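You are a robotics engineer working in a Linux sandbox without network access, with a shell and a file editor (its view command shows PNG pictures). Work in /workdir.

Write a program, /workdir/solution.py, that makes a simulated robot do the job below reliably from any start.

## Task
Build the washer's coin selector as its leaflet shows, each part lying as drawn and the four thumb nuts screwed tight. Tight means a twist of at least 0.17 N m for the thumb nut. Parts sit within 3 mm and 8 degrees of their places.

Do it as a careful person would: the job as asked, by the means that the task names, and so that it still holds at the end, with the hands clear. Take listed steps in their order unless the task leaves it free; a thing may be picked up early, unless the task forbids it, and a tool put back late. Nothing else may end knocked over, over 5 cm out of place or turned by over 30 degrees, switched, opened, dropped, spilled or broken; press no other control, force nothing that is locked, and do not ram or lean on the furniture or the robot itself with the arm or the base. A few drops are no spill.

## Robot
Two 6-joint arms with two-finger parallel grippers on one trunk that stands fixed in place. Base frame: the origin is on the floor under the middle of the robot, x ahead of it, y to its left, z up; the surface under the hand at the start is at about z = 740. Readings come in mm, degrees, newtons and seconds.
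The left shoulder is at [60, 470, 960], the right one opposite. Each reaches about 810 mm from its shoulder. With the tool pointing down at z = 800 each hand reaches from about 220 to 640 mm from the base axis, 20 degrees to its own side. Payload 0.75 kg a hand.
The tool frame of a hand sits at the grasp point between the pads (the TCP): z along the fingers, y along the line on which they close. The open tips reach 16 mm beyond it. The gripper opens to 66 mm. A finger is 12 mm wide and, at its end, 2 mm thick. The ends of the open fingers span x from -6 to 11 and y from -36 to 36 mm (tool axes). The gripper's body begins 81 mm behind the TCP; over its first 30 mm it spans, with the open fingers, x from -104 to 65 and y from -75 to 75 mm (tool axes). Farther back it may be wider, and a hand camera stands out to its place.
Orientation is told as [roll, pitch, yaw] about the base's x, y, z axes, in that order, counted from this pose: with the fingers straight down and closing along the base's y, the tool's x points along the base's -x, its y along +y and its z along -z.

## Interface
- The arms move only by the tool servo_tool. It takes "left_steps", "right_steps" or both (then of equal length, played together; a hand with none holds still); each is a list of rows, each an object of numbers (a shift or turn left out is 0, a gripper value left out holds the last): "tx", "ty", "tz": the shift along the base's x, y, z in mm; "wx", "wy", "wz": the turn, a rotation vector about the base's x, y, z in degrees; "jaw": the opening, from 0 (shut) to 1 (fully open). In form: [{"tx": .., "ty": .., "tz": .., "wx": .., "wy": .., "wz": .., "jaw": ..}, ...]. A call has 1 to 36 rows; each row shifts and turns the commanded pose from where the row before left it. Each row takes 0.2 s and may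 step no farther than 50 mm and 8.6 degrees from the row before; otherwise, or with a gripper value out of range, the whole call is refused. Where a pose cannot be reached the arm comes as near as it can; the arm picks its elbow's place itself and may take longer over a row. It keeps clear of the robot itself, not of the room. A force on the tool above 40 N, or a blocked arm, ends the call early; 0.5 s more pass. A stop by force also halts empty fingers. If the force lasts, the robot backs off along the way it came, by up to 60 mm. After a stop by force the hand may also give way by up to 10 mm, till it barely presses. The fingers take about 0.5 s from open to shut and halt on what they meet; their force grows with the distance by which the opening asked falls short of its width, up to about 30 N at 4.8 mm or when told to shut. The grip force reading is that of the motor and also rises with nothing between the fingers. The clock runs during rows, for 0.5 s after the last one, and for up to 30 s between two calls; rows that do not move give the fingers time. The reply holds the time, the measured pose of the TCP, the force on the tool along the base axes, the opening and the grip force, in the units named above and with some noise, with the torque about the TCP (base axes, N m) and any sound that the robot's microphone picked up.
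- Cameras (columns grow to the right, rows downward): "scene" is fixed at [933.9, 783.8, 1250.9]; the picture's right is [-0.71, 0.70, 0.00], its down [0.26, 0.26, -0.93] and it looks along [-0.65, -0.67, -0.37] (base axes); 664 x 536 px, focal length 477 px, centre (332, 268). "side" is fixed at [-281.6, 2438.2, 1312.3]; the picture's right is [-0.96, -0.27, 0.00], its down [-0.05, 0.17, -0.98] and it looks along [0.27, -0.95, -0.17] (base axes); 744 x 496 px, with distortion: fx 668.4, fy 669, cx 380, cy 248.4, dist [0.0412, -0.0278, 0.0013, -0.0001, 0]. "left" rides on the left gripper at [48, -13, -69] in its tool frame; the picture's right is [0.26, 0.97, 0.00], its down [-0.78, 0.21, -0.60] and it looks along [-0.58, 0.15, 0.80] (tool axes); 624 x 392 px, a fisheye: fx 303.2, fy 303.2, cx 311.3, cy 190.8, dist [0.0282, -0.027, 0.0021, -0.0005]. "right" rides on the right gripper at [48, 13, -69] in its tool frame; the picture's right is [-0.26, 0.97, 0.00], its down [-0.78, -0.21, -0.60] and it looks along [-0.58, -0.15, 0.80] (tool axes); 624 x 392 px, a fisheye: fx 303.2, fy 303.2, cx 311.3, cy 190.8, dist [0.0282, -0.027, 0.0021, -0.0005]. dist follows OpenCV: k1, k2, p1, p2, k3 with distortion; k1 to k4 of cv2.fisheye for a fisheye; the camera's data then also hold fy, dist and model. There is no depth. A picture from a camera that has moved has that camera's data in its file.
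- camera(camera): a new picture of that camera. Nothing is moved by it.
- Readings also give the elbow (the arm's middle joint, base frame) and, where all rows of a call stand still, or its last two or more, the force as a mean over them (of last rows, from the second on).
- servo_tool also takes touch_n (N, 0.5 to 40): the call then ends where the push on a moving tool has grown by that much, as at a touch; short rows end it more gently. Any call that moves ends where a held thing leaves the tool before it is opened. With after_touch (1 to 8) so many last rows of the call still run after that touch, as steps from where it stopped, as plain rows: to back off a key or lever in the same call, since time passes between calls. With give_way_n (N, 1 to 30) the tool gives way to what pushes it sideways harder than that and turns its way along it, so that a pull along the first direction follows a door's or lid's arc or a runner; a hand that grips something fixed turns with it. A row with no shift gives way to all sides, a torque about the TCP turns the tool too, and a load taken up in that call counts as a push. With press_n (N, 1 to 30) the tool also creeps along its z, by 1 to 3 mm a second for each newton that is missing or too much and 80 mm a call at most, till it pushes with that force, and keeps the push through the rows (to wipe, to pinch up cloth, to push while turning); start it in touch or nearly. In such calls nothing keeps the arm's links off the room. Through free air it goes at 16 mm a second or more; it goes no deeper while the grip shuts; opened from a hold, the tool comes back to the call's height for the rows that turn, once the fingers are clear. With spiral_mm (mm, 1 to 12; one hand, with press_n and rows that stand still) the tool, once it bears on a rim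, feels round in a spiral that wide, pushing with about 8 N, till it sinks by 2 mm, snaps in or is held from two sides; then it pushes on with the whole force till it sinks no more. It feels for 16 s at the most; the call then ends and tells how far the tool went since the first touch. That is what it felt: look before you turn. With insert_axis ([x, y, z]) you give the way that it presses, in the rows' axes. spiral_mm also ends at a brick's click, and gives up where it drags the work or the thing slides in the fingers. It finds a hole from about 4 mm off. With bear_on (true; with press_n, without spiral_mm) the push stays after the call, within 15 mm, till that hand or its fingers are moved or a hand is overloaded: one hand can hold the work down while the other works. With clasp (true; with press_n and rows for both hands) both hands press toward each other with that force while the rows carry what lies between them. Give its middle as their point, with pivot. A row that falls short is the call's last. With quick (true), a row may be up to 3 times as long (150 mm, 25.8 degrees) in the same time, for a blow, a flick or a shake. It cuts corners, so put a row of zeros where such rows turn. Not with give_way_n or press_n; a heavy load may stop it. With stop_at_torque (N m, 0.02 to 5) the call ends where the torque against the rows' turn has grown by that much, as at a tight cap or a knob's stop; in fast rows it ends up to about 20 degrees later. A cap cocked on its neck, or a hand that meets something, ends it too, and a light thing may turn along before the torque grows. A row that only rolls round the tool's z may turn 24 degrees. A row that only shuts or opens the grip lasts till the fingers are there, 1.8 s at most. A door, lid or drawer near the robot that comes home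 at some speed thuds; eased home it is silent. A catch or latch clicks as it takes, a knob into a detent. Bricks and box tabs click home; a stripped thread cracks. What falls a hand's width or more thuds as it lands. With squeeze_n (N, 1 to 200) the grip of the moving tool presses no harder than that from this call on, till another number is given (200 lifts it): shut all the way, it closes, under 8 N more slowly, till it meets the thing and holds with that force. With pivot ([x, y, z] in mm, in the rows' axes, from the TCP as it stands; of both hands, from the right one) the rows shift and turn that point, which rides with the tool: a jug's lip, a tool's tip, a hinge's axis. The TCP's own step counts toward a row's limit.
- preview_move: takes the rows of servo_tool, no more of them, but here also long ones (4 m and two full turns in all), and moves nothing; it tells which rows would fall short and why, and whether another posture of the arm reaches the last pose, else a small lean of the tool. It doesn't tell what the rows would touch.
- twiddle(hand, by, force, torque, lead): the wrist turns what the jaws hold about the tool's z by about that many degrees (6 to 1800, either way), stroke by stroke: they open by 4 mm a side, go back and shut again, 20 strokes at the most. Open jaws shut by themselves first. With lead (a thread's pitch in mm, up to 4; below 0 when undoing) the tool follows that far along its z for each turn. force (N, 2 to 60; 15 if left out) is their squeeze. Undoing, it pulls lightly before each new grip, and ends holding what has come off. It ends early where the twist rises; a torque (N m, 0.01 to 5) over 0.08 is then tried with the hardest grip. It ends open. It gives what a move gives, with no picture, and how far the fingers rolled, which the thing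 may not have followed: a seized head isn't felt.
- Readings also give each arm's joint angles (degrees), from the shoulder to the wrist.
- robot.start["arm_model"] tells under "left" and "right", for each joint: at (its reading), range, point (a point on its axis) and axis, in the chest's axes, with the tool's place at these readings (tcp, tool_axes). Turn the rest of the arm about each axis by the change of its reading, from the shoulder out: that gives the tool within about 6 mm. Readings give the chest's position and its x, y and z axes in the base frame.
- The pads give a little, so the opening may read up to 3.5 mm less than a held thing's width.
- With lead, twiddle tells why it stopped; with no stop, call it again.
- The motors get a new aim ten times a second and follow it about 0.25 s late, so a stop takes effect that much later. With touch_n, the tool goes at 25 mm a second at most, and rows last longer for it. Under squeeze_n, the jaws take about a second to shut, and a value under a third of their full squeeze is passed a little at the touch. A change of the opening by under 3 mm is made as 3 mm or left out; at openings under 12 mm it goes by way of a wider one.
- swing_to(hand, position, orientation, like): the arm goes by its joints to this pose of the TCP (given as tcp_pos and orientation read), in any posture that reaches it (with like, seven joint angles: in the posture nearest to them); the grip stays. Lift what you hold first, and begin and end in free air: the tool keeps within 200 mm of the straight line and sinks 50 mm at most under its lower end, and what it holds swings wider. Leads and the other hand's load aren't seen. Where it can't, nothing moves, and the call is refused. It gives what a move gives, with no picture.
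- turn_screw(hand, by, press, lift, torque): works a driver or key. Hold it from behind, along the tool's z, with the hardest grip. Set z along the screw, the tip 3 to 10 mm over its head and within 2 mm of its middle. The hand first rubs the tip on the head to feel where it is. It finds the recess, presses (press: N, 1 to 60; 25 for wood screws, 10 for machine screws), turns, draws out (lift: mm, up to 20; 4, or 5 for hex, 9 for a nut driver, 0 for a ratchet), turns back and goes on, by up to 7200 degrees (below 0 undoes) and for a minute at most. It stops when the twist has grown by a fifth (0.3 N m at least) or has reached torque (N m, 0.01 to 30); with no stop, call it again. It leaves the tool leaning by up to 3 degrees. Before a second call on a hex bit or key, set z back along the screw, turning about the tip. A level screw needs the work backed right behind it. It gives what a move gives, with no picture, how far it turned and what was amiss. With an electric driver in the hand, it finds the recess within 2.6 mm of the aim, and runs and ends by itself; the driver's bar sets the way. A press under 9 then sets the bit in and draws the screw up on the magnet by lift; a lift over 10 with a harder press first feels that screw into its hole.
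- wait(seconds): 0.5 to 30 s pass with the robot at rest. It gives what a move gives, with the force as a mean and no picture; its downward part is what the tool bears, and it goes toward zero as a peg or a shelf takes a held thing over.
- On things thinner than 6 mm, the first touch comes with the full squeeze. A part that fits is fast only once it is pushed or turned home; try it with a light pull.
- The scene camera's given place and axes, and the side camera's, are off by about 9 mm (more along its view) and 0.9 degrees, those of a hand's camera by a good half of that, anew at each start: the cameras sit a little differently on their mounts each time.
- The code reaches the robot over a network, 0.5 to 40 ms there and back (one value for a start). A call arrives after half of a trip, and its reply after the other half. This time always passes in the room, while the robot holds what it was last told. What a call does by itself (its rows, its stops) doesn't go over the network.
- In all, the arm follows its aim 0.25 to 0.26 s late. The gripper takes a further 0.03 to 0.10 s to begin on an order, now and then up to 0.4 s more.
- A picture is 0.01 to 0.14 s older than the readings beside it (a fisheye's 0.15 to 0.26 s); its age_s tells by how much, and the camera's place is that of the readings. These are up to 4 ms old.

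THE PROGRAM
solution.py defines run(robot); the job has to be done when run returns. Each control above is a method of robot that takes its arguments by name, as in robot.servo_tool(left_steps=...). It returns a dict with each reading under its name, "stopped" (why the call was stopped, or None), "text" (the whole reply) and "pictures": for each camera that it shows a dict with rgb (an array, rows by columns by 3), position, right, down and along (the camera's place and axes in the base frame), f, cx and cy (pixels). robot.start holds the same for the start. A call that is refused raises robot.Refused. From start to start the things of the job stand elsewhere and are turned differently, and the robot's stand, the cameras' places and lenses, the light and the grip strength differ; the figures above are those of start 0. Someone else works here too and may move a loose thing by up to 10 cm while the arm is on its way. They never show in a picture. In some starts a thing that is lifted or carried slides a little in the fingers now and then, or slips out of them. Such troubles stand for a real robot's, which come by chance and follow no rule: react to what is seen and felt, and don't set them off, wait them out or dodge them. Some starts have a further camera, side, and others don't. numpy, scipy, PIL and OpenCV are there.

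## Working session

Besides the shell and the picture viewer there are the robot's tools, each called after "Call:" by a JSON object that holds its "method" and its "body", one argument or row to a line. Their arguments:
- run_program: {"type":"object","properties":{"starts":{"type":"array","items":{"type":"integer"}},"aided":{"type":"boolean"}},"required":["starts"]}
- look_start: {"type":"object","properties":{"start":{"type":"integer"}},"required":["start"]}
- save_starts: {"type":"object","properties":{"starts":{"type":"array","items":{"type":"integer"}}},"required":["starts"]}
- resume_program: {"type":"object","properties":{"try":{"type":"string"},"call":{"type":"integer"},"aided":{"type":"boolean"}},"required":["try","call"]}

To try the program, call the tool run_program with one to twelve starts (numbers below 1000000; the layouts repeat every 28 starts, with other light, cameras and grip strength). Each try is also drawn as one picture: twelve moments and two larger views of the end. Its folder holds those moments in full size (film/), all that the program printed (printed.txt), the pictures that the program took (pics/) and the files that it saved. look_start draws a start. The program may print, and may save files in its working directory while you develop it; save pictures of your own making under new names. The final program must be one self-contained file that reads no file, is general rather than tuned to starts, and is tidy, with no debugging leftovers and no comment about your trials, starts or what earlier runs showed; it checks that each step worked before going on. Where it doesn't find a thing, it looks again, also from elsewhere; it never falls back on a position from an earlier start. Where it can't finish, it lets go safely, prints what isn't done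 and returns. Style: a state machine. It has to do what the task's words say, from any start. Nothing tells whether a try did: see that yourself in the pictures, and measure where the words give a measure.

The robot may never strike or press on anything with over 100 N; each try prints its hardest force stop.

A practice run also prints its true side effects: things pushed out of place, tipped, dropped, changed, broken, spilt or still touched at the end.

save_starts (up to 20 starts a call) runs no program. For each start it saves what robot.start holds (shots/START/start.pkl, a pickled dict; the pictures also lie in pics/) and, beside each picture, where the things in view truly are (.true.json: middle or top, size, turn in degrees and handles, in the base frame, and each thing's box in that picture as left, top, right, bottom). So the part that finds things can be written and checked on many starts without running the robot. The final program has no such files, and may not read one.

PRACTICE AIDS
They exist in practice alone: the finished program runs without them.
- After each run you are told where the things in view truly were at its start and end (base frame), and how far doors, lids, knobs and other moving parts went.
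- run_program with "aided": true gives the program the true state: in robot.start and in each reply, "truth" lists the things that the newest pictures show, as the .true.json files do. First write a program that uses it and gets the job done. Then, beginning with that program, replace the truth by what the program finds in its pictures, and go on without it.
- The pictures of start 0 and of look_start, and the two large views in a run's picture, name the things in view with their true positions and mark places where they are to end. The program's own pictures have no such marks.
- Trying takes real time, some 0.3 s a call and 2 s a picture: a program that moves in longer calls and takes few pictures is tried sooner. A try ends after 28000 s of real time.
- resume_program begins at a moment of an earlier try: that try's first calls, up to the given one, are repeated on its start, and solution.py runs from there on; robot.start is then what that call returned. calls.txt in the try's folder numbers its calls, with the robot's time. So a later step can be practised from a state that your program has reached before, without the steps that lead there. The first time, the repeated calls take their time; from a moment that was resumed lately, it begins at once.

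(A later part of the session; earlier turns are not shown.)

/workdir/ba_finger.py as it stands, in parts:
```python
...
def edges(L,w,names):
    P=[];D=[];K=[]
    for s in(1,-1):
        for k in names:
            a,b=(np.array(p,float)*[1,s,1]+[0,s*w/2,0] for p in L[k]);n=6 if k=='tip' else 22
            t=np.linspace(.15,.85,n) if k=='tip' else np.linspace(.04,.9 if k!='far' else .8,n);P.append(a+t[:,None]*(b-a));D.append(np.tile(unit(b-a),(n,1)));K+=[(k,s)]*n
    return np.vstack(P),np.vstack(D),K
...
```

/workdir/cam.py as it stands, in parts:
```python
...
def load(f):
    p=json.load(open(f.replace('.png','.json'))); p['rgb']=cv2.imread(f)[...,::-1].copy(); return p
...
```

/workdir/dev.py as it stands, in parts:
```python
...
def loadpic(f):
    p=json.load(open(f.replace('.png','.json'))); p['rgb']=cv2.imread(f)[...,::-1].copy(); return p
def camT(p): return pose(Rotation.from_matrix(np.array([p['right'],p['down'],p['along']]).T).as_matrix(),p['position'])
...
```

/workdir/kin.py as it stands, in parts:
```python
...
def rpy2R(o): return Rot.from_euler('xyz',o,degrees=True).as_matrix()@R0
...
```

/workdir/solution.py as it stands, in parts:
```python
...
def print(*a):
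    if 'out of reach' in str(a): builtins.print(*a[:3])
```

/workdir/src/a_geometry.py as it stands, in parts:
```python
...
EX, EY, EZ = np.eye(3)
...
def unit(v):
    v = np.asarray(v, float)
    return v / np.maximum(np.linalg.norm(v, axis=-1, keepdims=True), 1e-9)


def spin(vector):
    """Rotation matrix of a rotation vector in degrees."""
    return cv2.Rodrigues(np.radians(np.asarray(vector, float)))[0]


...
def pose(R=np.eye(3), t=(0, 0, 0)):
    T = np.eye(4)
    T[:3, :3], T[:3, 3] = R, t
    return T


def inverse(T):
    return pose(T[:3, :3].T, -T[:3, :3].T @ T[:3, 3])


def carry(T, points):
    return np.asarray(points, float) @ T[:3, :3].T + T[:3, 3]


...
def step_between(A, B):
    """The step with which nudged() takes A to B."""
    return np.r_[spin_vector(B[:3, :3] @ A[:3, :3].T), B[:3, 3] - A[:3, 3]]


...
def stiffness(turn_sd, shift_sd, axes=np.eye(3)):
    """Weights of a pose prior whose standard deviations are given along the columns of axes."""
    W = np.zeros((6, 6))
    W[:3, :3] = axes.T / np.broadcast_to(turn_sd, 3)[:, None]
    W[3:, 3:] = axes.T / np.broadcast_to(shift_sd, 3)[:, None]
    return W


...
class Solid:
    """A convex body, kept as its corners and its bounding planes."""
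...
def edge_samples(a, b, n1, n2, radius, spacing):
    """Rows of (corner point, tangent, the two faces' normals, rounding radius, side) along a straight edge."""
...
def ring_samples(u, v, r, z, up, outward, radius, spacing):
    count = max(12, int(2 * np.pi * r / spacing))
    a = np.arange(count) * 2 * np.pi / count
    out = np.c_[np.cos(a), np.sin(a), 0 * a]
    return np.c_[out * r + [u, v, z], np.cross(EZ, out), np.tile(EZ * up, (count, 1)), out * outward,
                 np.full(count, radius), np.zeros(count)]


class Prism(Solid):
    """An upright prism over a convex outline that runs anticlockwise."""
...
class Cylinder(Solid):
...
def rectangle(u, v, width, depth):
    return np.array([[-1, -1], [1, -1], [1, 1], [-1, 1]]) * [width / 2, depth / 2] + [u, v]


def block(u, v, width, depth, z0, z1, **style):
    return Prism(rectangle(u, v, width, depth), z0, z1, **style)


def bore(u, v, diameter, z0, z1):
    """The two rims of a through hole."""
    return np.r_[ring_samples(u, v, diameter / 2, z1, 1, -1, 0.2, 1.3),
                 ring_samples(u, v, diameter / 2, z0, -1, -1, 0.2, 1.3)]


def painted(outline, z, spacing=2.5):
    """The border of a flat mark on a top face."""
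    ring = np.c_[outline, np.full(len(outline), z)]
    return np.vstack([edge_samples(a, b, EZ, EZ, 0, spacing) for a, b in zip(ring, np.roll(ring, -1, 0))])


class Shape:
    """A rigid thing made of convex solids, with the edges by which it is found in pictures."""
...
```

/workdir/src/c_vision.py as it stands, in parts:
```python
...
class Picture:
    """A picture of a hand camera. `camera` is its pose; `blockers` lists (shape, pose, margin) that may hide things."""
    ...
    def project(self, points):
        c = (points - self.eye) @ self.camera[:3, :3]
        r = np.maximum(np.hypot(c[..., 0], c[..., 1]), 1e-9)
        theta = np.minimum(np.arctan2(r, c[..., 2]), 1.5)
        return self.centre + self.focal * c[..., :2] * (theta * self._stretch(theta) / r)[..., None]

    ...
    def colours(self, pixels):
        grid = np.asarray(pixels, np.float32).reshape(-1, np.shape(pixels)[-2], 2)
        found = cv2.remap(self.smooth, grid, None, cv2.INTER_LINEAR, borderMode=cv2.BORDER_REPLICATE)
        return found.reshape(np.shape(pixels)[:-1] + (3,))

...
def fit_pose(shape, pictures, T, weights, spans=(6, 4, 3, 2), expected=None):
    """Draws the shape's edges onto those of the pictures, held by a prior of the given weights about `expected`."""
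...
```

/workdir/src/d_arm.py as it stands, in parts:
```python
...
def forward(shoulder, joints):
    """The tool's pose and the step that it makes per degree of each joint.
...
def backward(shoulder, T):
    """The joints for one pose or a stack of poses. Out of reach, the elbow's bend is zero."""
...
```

```bash
cd /workdir; cat > src/b_models.py <<'EOF'


# ------------------------------------------------------------------------------------------------ the kit

TABLE, MAT, PLATE_TOP = 740.0, 751.0, 761.0
MAT_SIDES = np.array([[-440.0, -215.0], [478.0, 125.0]])
STUDS = [(-83, 53), (83, 53), (-83, -53), (83, -53)]
STUD_TOP, COVER_TOP, PIN_TOP, POCKET_TOP = 35.0, 20.0, 11.0, 4.0
WEDGE = np.array([(-13, -12), (13, -12), (0, 12)], float)


def seat(u, v, w, turn=0.0):
    """A pose on the plate, whose frame has u to the right, v away from the robot and w up from its top face."""
    return pose(spin(turn * EZ), (u, v, w))


class Grip:
    """A way to hold a part: the fingers close along `across` on the point `middle`, `width` apart."""

    def __init__(self, middle, across, width, loose=False):
        self.middle, self.across, self.width, self.loose = np.array(middle, float), unit(across), width, loose


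class Kind:
    """A sort of part. Its frame lies in the middle of its box, with z up as it sits in the selector.

    `twins` are the turns that leave it looking the same; a round part may also be turned freely about z.
    `catch` is the height of the pins or walls that take it."""

    def __init__(self, name, tints, shape, seats, catch, grips, twins=(), is_round=False, holes=()):
        self.name, self.tints, self.shape, self.seats, self.catch = name, tints, shape, seats, catch
        self.grips, self.is_round, self.holes = grips, is_round, holes
        self.twins = [np.eye(4)] + [pose(spin(turn)) for turn in twins]
        self.half_height = -shape.corners[:, 2].min()


def drilled(solids, holes, diameter=5.7, z0=-7.0, z1=7.0):
    return Shape(solids, [bore(u, v, diameter, z0, z1) for u, v in holes])


def round_grips(diameter, length=None, height=0.0):
    grips = [Grip((0, 0, height), EX, diameter)]
    return grips + [Grip((0, 0, 0), EZ, length)] if length else grips


FLIP, HALF_TURNS = [180 * EX], [180 * EZ, 180 * EX, 180 * EY]
ROLLER = Kind("roller", "pale", drilled([Cylinder(0, 0, 9, -7, 7, 0.6)], [(0, 0)]), [seat(34, 30, 7)], PIN_TOP,
              round_grips(18), FLIP, True, [(0, 0)])
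SHORT_RAMP = Kind("short ramp", "orange yellow", drilled([block(0, 0, 48, 12, -7, 7, radius=0.4)], [(-15, 0), (15, 0)]),
                  [seat(38, -12, 7, 18)], PIN_TOP,
                  [Grip((0, 0, 0), EY, 12), Grip((0, 0, 0), EX, 48), Grip((0, 0, 0), EZ, 14)], HALF_TURNS,
                  holes=[(-15, 0), (15, 0)])
LONG_RAMP = Kind("long ramp", "yellow orange", drilled([block(0, 0, 68, 12, -7, 7, radius=0.2)], [(-24, 0), (24, 0)]),
                 [seat(-33, 28, 7, -14)], PIN_TOP, [Grip((0, 0, 0), EY, 12), Grip((0, 0, 0), EZ, 14)], HALF_TURNS,
                 holes=[(-24, 0), (24, 0)])
ANVIL = Kind("anvil", "pale dark orange", Shape([block(0, 0, 14, 22, -7, 7, radius=0.8)]), [seat(82, 12, 7)],
             POCKET_TOP, [Grip((0, 0, 0), EX, 14), Grip((0, 0, 0), EY, 22), Grip((0, 0, 0), EZ, 14)], HALF_TURNS)
MAGNET = Kind("magnet", "dark", Shape([Cylinder(0, 0, 8, -7, 7, 1.0)]), [seat(6, 53, 7)], POCKET_TOP,
              round_grips(16), FLIP, True)
PARTING_WEDGE = Kind("wedge", "red", Shape([Prism(WEDGE, -7, 7, 0.2)]), [seat(0, -47, 7)], POCKET_TOP,
                     [Grip((0, 0, 0), EY, 24), Grip((0, -3, 0), EZ, 14)], [180 * EY])
SWITCH = Kind("switch", "dark", drilled([block(0, -1.5, 30, 16, -7, 7, radius=0.4), block(-8, 8, 6, 3, -3, 3)],
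                                        [(-9, -1.5), (9, -1.5)]), [seat(46, -44.5, 7)], PIN_TOP,
              [Grip((0, -1.5, 0), EX, 30), Grip((5, -1.5, 0), EY, 16), Grip((0, -1.5, 0), EZ, 14)],
              holes=[(-9, -1.5), (9, -1.5)])
LEVER = Kind("lever", "green", drilled([Cylinder(21.5, 0, 7.5, -7, 3, 0.4), block(-2, 0, 44, 7.5, -7, 3, radius=0.4),
                                        block(-26, 0, 6, 20, -7, 7, radius=1.0)], [(21.5, 0)], z1=3.0),
             [seat(-87.5, -8, 7)], PIN_TOP,
             [Grip((8, 0, -2), EY, 7.5), Grip((21.5, 0, -2), EY, 15), Grip((0, 0, -2), EX, 58),
              Grip((0, 0, -2), EZ, 10)], holes=[(21.5, 0)])
CRADLE = Kind("cradle", "blue", drilled([Cylinder(-10, -4.5, 8, -7, 7, 0.4), block(4, -4.5, 28, 8, -7, 7, radius=0.4),
                                         block(-10, 4, 8, 17, -7, 7, radius=0.4)], [(-10, -4.5)]),
              [seat(-23, -13.5, 7)], PIN_TOP,
              [Grip((7, -4.5, 0), EY, 8), Grip((0, -4.5, 0), EX, 36), Grip((-10, 2, 0), EY, 25),
               Grip((-6, -4.5, 0), EZ, 14)], holes=[(-10, -4.5)])
SPACER = Kind("spacer", "yellow", drilled([Cylinder(0, 0, 7, -8, 8, 0.6)], [(0, 0)], 6.8, -8.0, 8.0),
              [seat(u, v, 8) for u, v in STUDS], STUD_TOP, round_grips(14), FLIP, True, [(0, 0)])
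NUT = Kind("nut", "yellow orange",
           drilled([Cylinder(0, 0, 12.4, -2.4, 6.5, 1.2), Cylinder(0, 0, 6.5, -6.5, -2.4)], [(0, 0)], 5.5, -6.5, 6.5),
           [seat(u, v, COVER_TOP + 6.5) for u, v in STUDS], STUD_TOP, round_grips(25, height=2.0), (), True, [(0, 0)])
COVER = Kind("cover", "dark",
             Shape([block(0, 0, 50, 12, -7, 11, radius=0.8)],
                   [painted(rectangle(0, 0, 194, 134), -7.2, 7.0)]
                   + [ring_samples(u, v, 3.75, -7.2, 1, -1, 0, 2.0) for u, v in STUDS]),
             [seat(0, 0, 27)], STUD_TOP, [Grip((0, 0, 4), EY, 12), Grip((0, 0, 4), EX, 50)], [180 * EZ], holes=STUDS)
COVER.half_height = 11.0
LEAFLET_STEPS = [[ROLLER, SHORT_RAMP, LONG_RAMP], [ANVIL, MAGNET, PARTING_WEDGE], [SWITCH, LEVER, CRADLE],
                 [SPACER], [COVER], [NUT]]
KINDS = [kind for step in LEAFLET_STEPS for kind in step]


def pocket(inner, outer):
    """The rims and feet of a pocket's wall."""
    rows = []
    for outline, sign in ((inner, -1), (outer, 1)):
        ring = np.c_[outline, np.zeros(len(outline))]
        for a, b in zip(ring, np.roll(ring, -1, 0)):
            n = sign * unit(np.cross(b - a, EZ))
            rows += [edge_samples(a + POCKET_TOP * EZ, b + POCKET_TOP * EZ, EZ, n, 0, 2.7),
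                     edge_samples(a, b, n, n, 0, 2.7)]
    return np.vstack(rows)


def widened(outline, by):
    along = unit(np.roll(outline, -1, 0) - outline)
    out = along[:, ::-1] * [1, -1]
    before = np.roll(out, 1, 0)
    return outline + by * (out + before) / (1 + (out * before).sum(1, keepdims=True))


def base_plate():
    """The plate's shape, and the solids on it that the fingers have to keep clear of."""
    fine = dict(radius=0.05, spacing=2.3)
    solids = [Cylinder(u, v, 3, 14.8, STUD_TOP, 1.7, 2.7) for u, v in STUDS]
    solids += [Cylinder(u, v, 2.9, 0, 15.8, **fine) for u, v in STUDS]
    for kind in (ROLLER, SHORT_RAMP, LONG_RAMP, SWITCH, LEVER, CRADLE):
        solids += [Cylinder(*carry(kind.seats[0], [u, v, 0])[:2], 2.5, 0, 9.9, **fine) for u, v in kind.holes]
    solids += [block(u, v + side * 6.3, 5.8, 2.2, 0, 4, **fine) for u, v in ((-11, -18), (-90, -8)) for side in (1, -1)]
    solids += [block(-47.4 + side * 15, 63.4, 3, 6.8, 0, 7.8, **fine) for side in (1, -1)]
    around = np.arange(20) * np.pi / 10
    pockets = [rectangle(82, 12, 14, 22), 8 * np.c_[np.cos(around), np.sin(around)] + (6, 53), WEDGE + (0, -47)]
    marks = [pocket(widened(outline, 0.55), widened(outline, 2.65)) for outline in pockets]
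    marks += [painted(rectangle(*label), 0, 2.7) for label in ((-47.4, 62.2, 26.6, 8.3), (-45, -61, 30, 8), (45, -61, 30, 8))]
    slab = block(0, 0, 193.6, 133.9, -10.3, -0.15, radius=3.3, spacing=5.3)
    return Shape(solids + [slab], marks), solids + [slab] + [Prism(widened(p, 2.65), 0, POCKET_TOP) for p in pockets]


PLATE, PLATE_SOLIDS = base_plate()

# ------------------------------------------------------------------------------------------------ the gripper

FULL_OPENING = 66.0
FINGER_NEAR_EDGE = np.array([(8.41, 1.88, 16), (19.64, 25.79, -40)])
FINGER_FAR_EDGE = np.array([(-1.31, 0.03, 16), (-26.33, 6.79, -55)])
FINGER_TIP_EDGE = np.array([(-1.2, 0.02, 15.65), (8.3, 0.14, 15.92)])


def fingers(opening):
    """Both fingers in the tool's frame, with the straight edges that a hand camera sees against the room."""
    solids, marks = [], []
    for side in (1, -1):
        def placed(points):
            return (np.array(points, float) + [0, opening / 2, 0]) * [1, side, 1]
        solids.append(Solid(placed([*FINGER_NEAR_EDGE, *FINGER_FAR_EDGE, (8.4, 0, 16), (-1.3, 2, 16), (19.6, 5, -40),
                                    (-26, 22, -55)])))
        solids.append(Solid(placed([(x, y, z) for y in (6, 26) for x, z in
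                                    ((20, -38), (26, -48), (26, -58), (10, -85), (-38, -85), (-26, -55))])))
        for (a, b), share in ((FINGER_NEAR_EDGE, 0.88), (FINGER_FAR_EDGE, 0.8), (FINGER_TIP_EDGE, 0.88)):
            a, b = placed([a + 0.05 * (b - a), a + share * (b - a)])
            marks.append(edge_samples(a, b, EX, EX, 0, 2.2 if b[2] < 0 else 1.2))
    shape = Shape([], marks, solids)
    return shape
EOF
cat > t6.py <<'EOF'
from dev import *
from kin import rpy2R
def mount_fit(rgbs,data,M,w):
    pic=Picture({**data,'rgb':np.mean(rgbs,0)},M);F=fingers(w);P=F.edges[:,:3]
    px=pic.project(P);n=unit((pic.project(P+F.edges[:,3:6])-px)[:,::-1]*[-1,1]);core=pic.project(np.c_[0*P[:,0]+3,np.sign(P[:,1])*(w/2+3),0*P[:,0]-5]);n*=np.sign(((px-core)*n).sum(1))[:,None]
    g=np.arange(-15,15.1,1.5);G=np.stack(np.meshgrid(g,g,g),-1).reshape(-1,3);q=pic.project(P[None,::2]+G[:,None]);lg=lambda q:np.log(pic.colours(q).max(-1)+25)
    sc=np.clip(lg(q+4*n[::2])-lg(q-4*n[::2]),-.7,.7).mean(1)
    F.hides=lambda eye,points,margin=0:np.zeros(len(points),bool)
    f=fit_pose(F,[pic],pose(t=G[sc.argmax()]),stiffness(.35,5),(8,6,4,3,2),np.eye(4));print('mount',step_between(np.eye(4),f.T),f.score,f.count,np.sqrt(np.diag(f.covariance)))
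    return inverse(f.T)@M
def ex(x): return pose(spin(x[:3]),x[3:])
Vs,P,Is=pickle.load(open('Vs2.pkl','rb'));g,cams=pickle.load(open('Vs3.pkl','rb'))
D={}
for grp in Is:
    h='left' if 'left' in grp else 'right'; n=4 if 'start4' in grp else 6
    st=pickle.load(open(f'shots/{n}/start.pkl','rb'));sh=np.array([60,470*(1 if h=='left' else -1),960.])
    M=inverse(pose(rpy2R(st[h+'_orientation']),st[h+'_tcp_pos']))@camT(st['pictures'][h]);fs=sorted(glob.glob(grp))[1:-1]
    t=time.time();Mt=mount_fit([loadpic(f)['rgb'] for f in fs],loadpic(fs[0]),M,66.);print(time.time()-t);F=fingers(66.);obs=[]
    for C,T in cams:
        V=min(Vs,key=lambda V:np.linalg.norm(V['x'][3:]*.985-C[:3,3]))
        if V['grp']!=grp: continue
        p=loadpic(V['f']);C=inverse(T)@C;pic=Picture(p,C,[(F,C@inverse(Mt),1.)]);f=fit_pose(PLATE,[pic],np.eye(4),stiffness(3,8),(4,3,2))
        if f.score>.5: obs.append((backward(sh,camT(p)@inverse(M)),inverse(f.T)@C@inverse(Mt),f.score))
    D[n,h]=(sh,obs);print([round(o[2],2) for o in obs])
    for mode in range(4):
        def f(z,full=False):
            Pl=pose(spin([0,0,z[0]-90]),z[1:4]+[490+50*(n==6),100*(n==4),761]);out=[]
            for q,C,_ in obs:
                J=forward(sh,q)[1];T=forward(sh,q+z[10:16]+z[16:22]*J[5]/8.7*(mode in(1,3)))[0]@ex(z[4:10]*(mode>1));out.append(step_between(T,Pl@C))
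            if full: return np.array(out)
            return np.r_[(np.array(out)/[.15,.15,.15,.3,.3,.3]).ravel(),z[:4]/[1,30,30,2],z[4:10]/[.3,.3,.3,1,1,1],z[10:]/2]
        z=least_squares(f,np.zeros(22)).x;r=f(z,True)
        print(h,n,mode,len(obs),'rms',np.sqrt((r**2).mean(0)),'plate',z[:4],'tweak',z[4:10],'\n     off',z[10:16],'sag',z[16:])
    print(np.c_[r,[o[0] for o in obs]].round(1))
EOF
python3 - <<'EOF'
s=open('/workdir/src/a_geometry.py').read()
print(s.count("self.edges = np.vstack(rows + list(marks))"))
EOF
python3 t6.py
```

```text
1
mount [ 0.31  0.03 -0.26 -0.99  9.18 -3.51] 0.9841037397989849 108 [0.15 0.13 0.12 0.08 0.06 0.17]
0.23992013931274414
[0.62, 0.63, 0.65, 0.64, 0.68, 0.62, 0.63, 0.62, 0.59]
left 4 0 9 rms [0.14 0.08 0.08 0.48 1.06 0.13] plate [ 0.06 -4.    4.96  2.37] tweak [-0.  0.  0.  0.  0. -0.] 
     off [-0.29 -0.72  0.87  1.49 -0.64 -0.16] sag [0. 0. 0. 0. 0. 0.]
left 4 1 9 rms [0.12 0.09 0.08 0.49 1.03 0.16] plate [ 0.09 -3.83  3.79  1.24] tweak [ 0. -0. -0. -0.  0. -0.] 
     off [-0.37 -0.6   1.07  1.49 -0.56 -0.27] sag [ 0.   -0.18  1.   -0.04  1.08  0.  ]
left 4 2 9 rms [0.08 0.06 0.07 0.21 0.27 0.17] plate [ 0.13 -3.23  2.5   1.01] tweak [-0.06 -0.12 -0.01 -0.16  1.42  0.52] 
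     off [-0.5  -0.06 -0.24  1.45 -0.13 -0.41] sag [0. 0. 0. 0. 0. 0.]
left 4 3 9 rms [0.08 0.06 0.07 0.21 0.26 0.18] plate [ 0.13 -3.    2.06  0.36] tweak [-0.05 -0.12 -0.01 -0.13  1.42  0.18] 
     off [-0.52  0.26 -0.27  1.46 -0.13 -0.43] sag [ 0.    0.1   0.29 -0.03  0.29  0.  ]
[[ -0.1  -0.   -0.    0.3   0.6  -0.2 -40.3 -28.2  34.7   0.   84.7 -40.4]
 [ -0.2  -0.1  -0.   -0.1   0.1   0.1 -40.7 -26.1  38.5   0.   78.3   4. ]
 [  0.    0.1  -0.   -0.1  -0.2  -0.  -39.5 -35.1  61.    0.   66.2 -39.3]
 [  0.    0.1  -0.1  -0.2   0.   -0.2 -39.3 -35.9  61.3   0.2  66.  -39.1]
 [  0.1   0.1   0.1   0.1   0.1  -0.1 -35.7 -25.3  40.    0.   76.4 -75.5]
 [ -0.    0.   -0.1  -0.3  -0.3  -0.2 -41.6 -23.2  36.5   0.2  66.2  47.9]
 [  0.    0.    0.   -0.2  -0.4   0.  -45.5 -29.2  50.4  -0.   63.3 -15.3]
 [  0.1   0.    0.1   0.2  -0.    0.3 -40.8 -27.5  39.3  -0.2  79.6  94. ]
 [ -0.   -0.1   0.1   0.2   0.    0.3 -40.5 -26.6  39.    0.2  79.6  94.4]]
mount [  0.29  -0.24   0.29   1.22  -6.16 -13.98] 0.9741436072195557 103 [0.14 0.13 0.12 0.06 0.06 0.13]
0.2090601921081543
[0.73, 0.71, 0.74, 0.72, 0.75, 0.69, 0.71]
left 6 0 7 rms [0.07 0.13 0.05 0.77 0.64 0.29] plate [  0.22 -12.62  -6.82  -0.99] tweak [-0. -0.  0.  0. -0.  0.] 
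     off [-0.15  0.69 -1.29 -1.09  2.32  2.67] sag [0. 0. 0. 0. 0. 0.]
left 6 1 7 rms [0.07 0.17 0.05 0.72 0.54 0.27] plate [  0.22 -13.02  -6.55  -1.71] tweak [-0. -0.  0.  0.  0. -0.] 
     off [-0.15  0.85 -1.44 -1.09  1.87  2.66] sag [ 0.    0.21 -0.7  -0.03 -1.25  0.  ]
left 6 2 7 rms [0.04 0.09 0.05 0.09 0.08 0.13] plate [  0.12 -12.91  -3.32  -0.3 ] tweak [ 0.07 -0.08  0.07 -0.74 -0.95 -0.19] 
     off [ 0.13 -0.22  0.42 -1.23  1.59  3.03] sag [0. 0. 0. 0. 0. 0.]
left 6 3 7 rms [0.03 0.08 0.05 0.09 0.08 0.13] plate [  0.11 -12.98  -3.18  -0.22] tweak [ 0.08 -0.09  0.07 -0.75 -0.96 -0.36] 
     off [ 0.13 -0.1   0.25 -1.22  1.66  3.04] sag [-0.    0.11 -0.3   0.03  0.67  0.  ]
[[  0.   -0.2   0.    0.   -0.   -0.1 -44.4 -25.8  35.    0.1  52.3 -44.5]
 [ -0.1  -0.   -0.1  -0.   -0.1   0.  -44.1 -22.1  35.5  -0.1  48.3   0.6]
 [  0.    0.1  -0.   -0.1  -0.1  -0.  -43.9 -22.2  36.   -0.1  64.1 -43.4]
 [  0.    0.1   0.    0.1  -0.    0.1 -43.7 -22.5  36.1   0.1  64.1 -43.8]
 [  0.    0.   -0.    0.    0.   -0.2 -40.2 -20.9  35.3  -0.2  50.1 -80. ]
 [ -0.   -0.    0.1  -0.2  -0.    0.  -44.5 -22.9  35.3   0.   49.8  90.2]
 [  0.    0.    0.1   0.1   0.2   0.2 -44.1 -22.7  36.3   0.1  49.3  90.9]]
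mount [ 0.16 -0.1   0.15  0.35  1.53 -1.34] 0.9790975386292088 108 [0.15 0.13 0.11 0.07 0.06 0.15]
0.19822907447814941
[0.69, 0.69, 0.7, 0.71, 0.69, 0.69, 0.66, 0.71, 0.71]
right 6 0 9 rms [0.06 0.08 0.07 0.58 0.39 0.39] plate [ 0.03 -0.19 -5.68  0.36] tweak [ 0.  0.  0.  0. -0.  0.] 
     off [ 0.08  0.14  0.12 -1.96 -0.63 -1.71] sag [0. 0. 0. 0. 0. 0.]
right 6 1 9 rms [0.06 0.07 0.07 0.57 0.39 0.38] plate [ 0.03 -0.24 -5.73  0.05] tweak [-0. -0.  0. -0.  0.  0.] 
     off [ 0.08  0.64 -0.44 -1.97 -0.51 -1.71] sag [-0.    0.37 -0.79 -0.37  0.91  0.  ]
right 6 2 9 rms [0.04 0.09 0.06 0.21 0.2  0.23] plate [-0.08 -2.02 -3.65 -0.33] tweak [-0.07 -0.1  -0.02 -0.86  0.27  0.52] 
     off [ 0.38  0.07  0.34 -2.31 -0.71 -1.09] sag [0. 0. 0. 0. 0. 0.]
right 6 3 9 rms [0.05 0.08 0.06 0.21 0.2  0.21] plate [-0.08 -1.89 -3.41 -0.44] tweak [-0.05 -0.11 -0.02 -0.88  0.23 -0.04] 
     off [ 0.39  0.26  0.24 -2.3  -0.45 -1.09] sag [ 0.   -0.02  0.27  0.01  0.8   0.  ]
[[ -0.    0.   -0.   -0.3   0.4   0.2  44.4 -25.4  34.8   0.2  52.3  44.3]
 [  0.    0.   -0.   -0.    0.1   0.2  44.4 -21.7  35.3  -0.1  48.3  -0.5]
 [  0.    0.   -0.1  -0.   -0.1  -0.3  48.4 -20.5  35.6   0.4  45.1  48.3]
 [  0.    0.   -0.1  -0.3  -0.   -0.1  48.6 -19.9  35.4  -0.1  45.   48.7]
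 [ -0.1  -0.2  -0.1   0.1  -0.2   0.3  45.2 -17.4  36.4   0.4  26.4  84.6]
 [ -0.   -0.1   0.    0.4   0.1  -0.   40.  -19.   34.8   0.2  49.9 -49.7]
 [  0.1   0.1  -0.    0.2  -0.3   0.2  43.4 -27.3  49.7  -0.1  48.3  13.5]
 [ -0.1  -0.1   0.   -0.    0.   -0.2  44.6 -22.8  34.9  -0.3  50.3 -90.2]
 [ -0.1  -0.    0.   -0.1  -0.1  -0.2  44.5 -22.4  34.4  -0.3  50.5 -90.7]]
```

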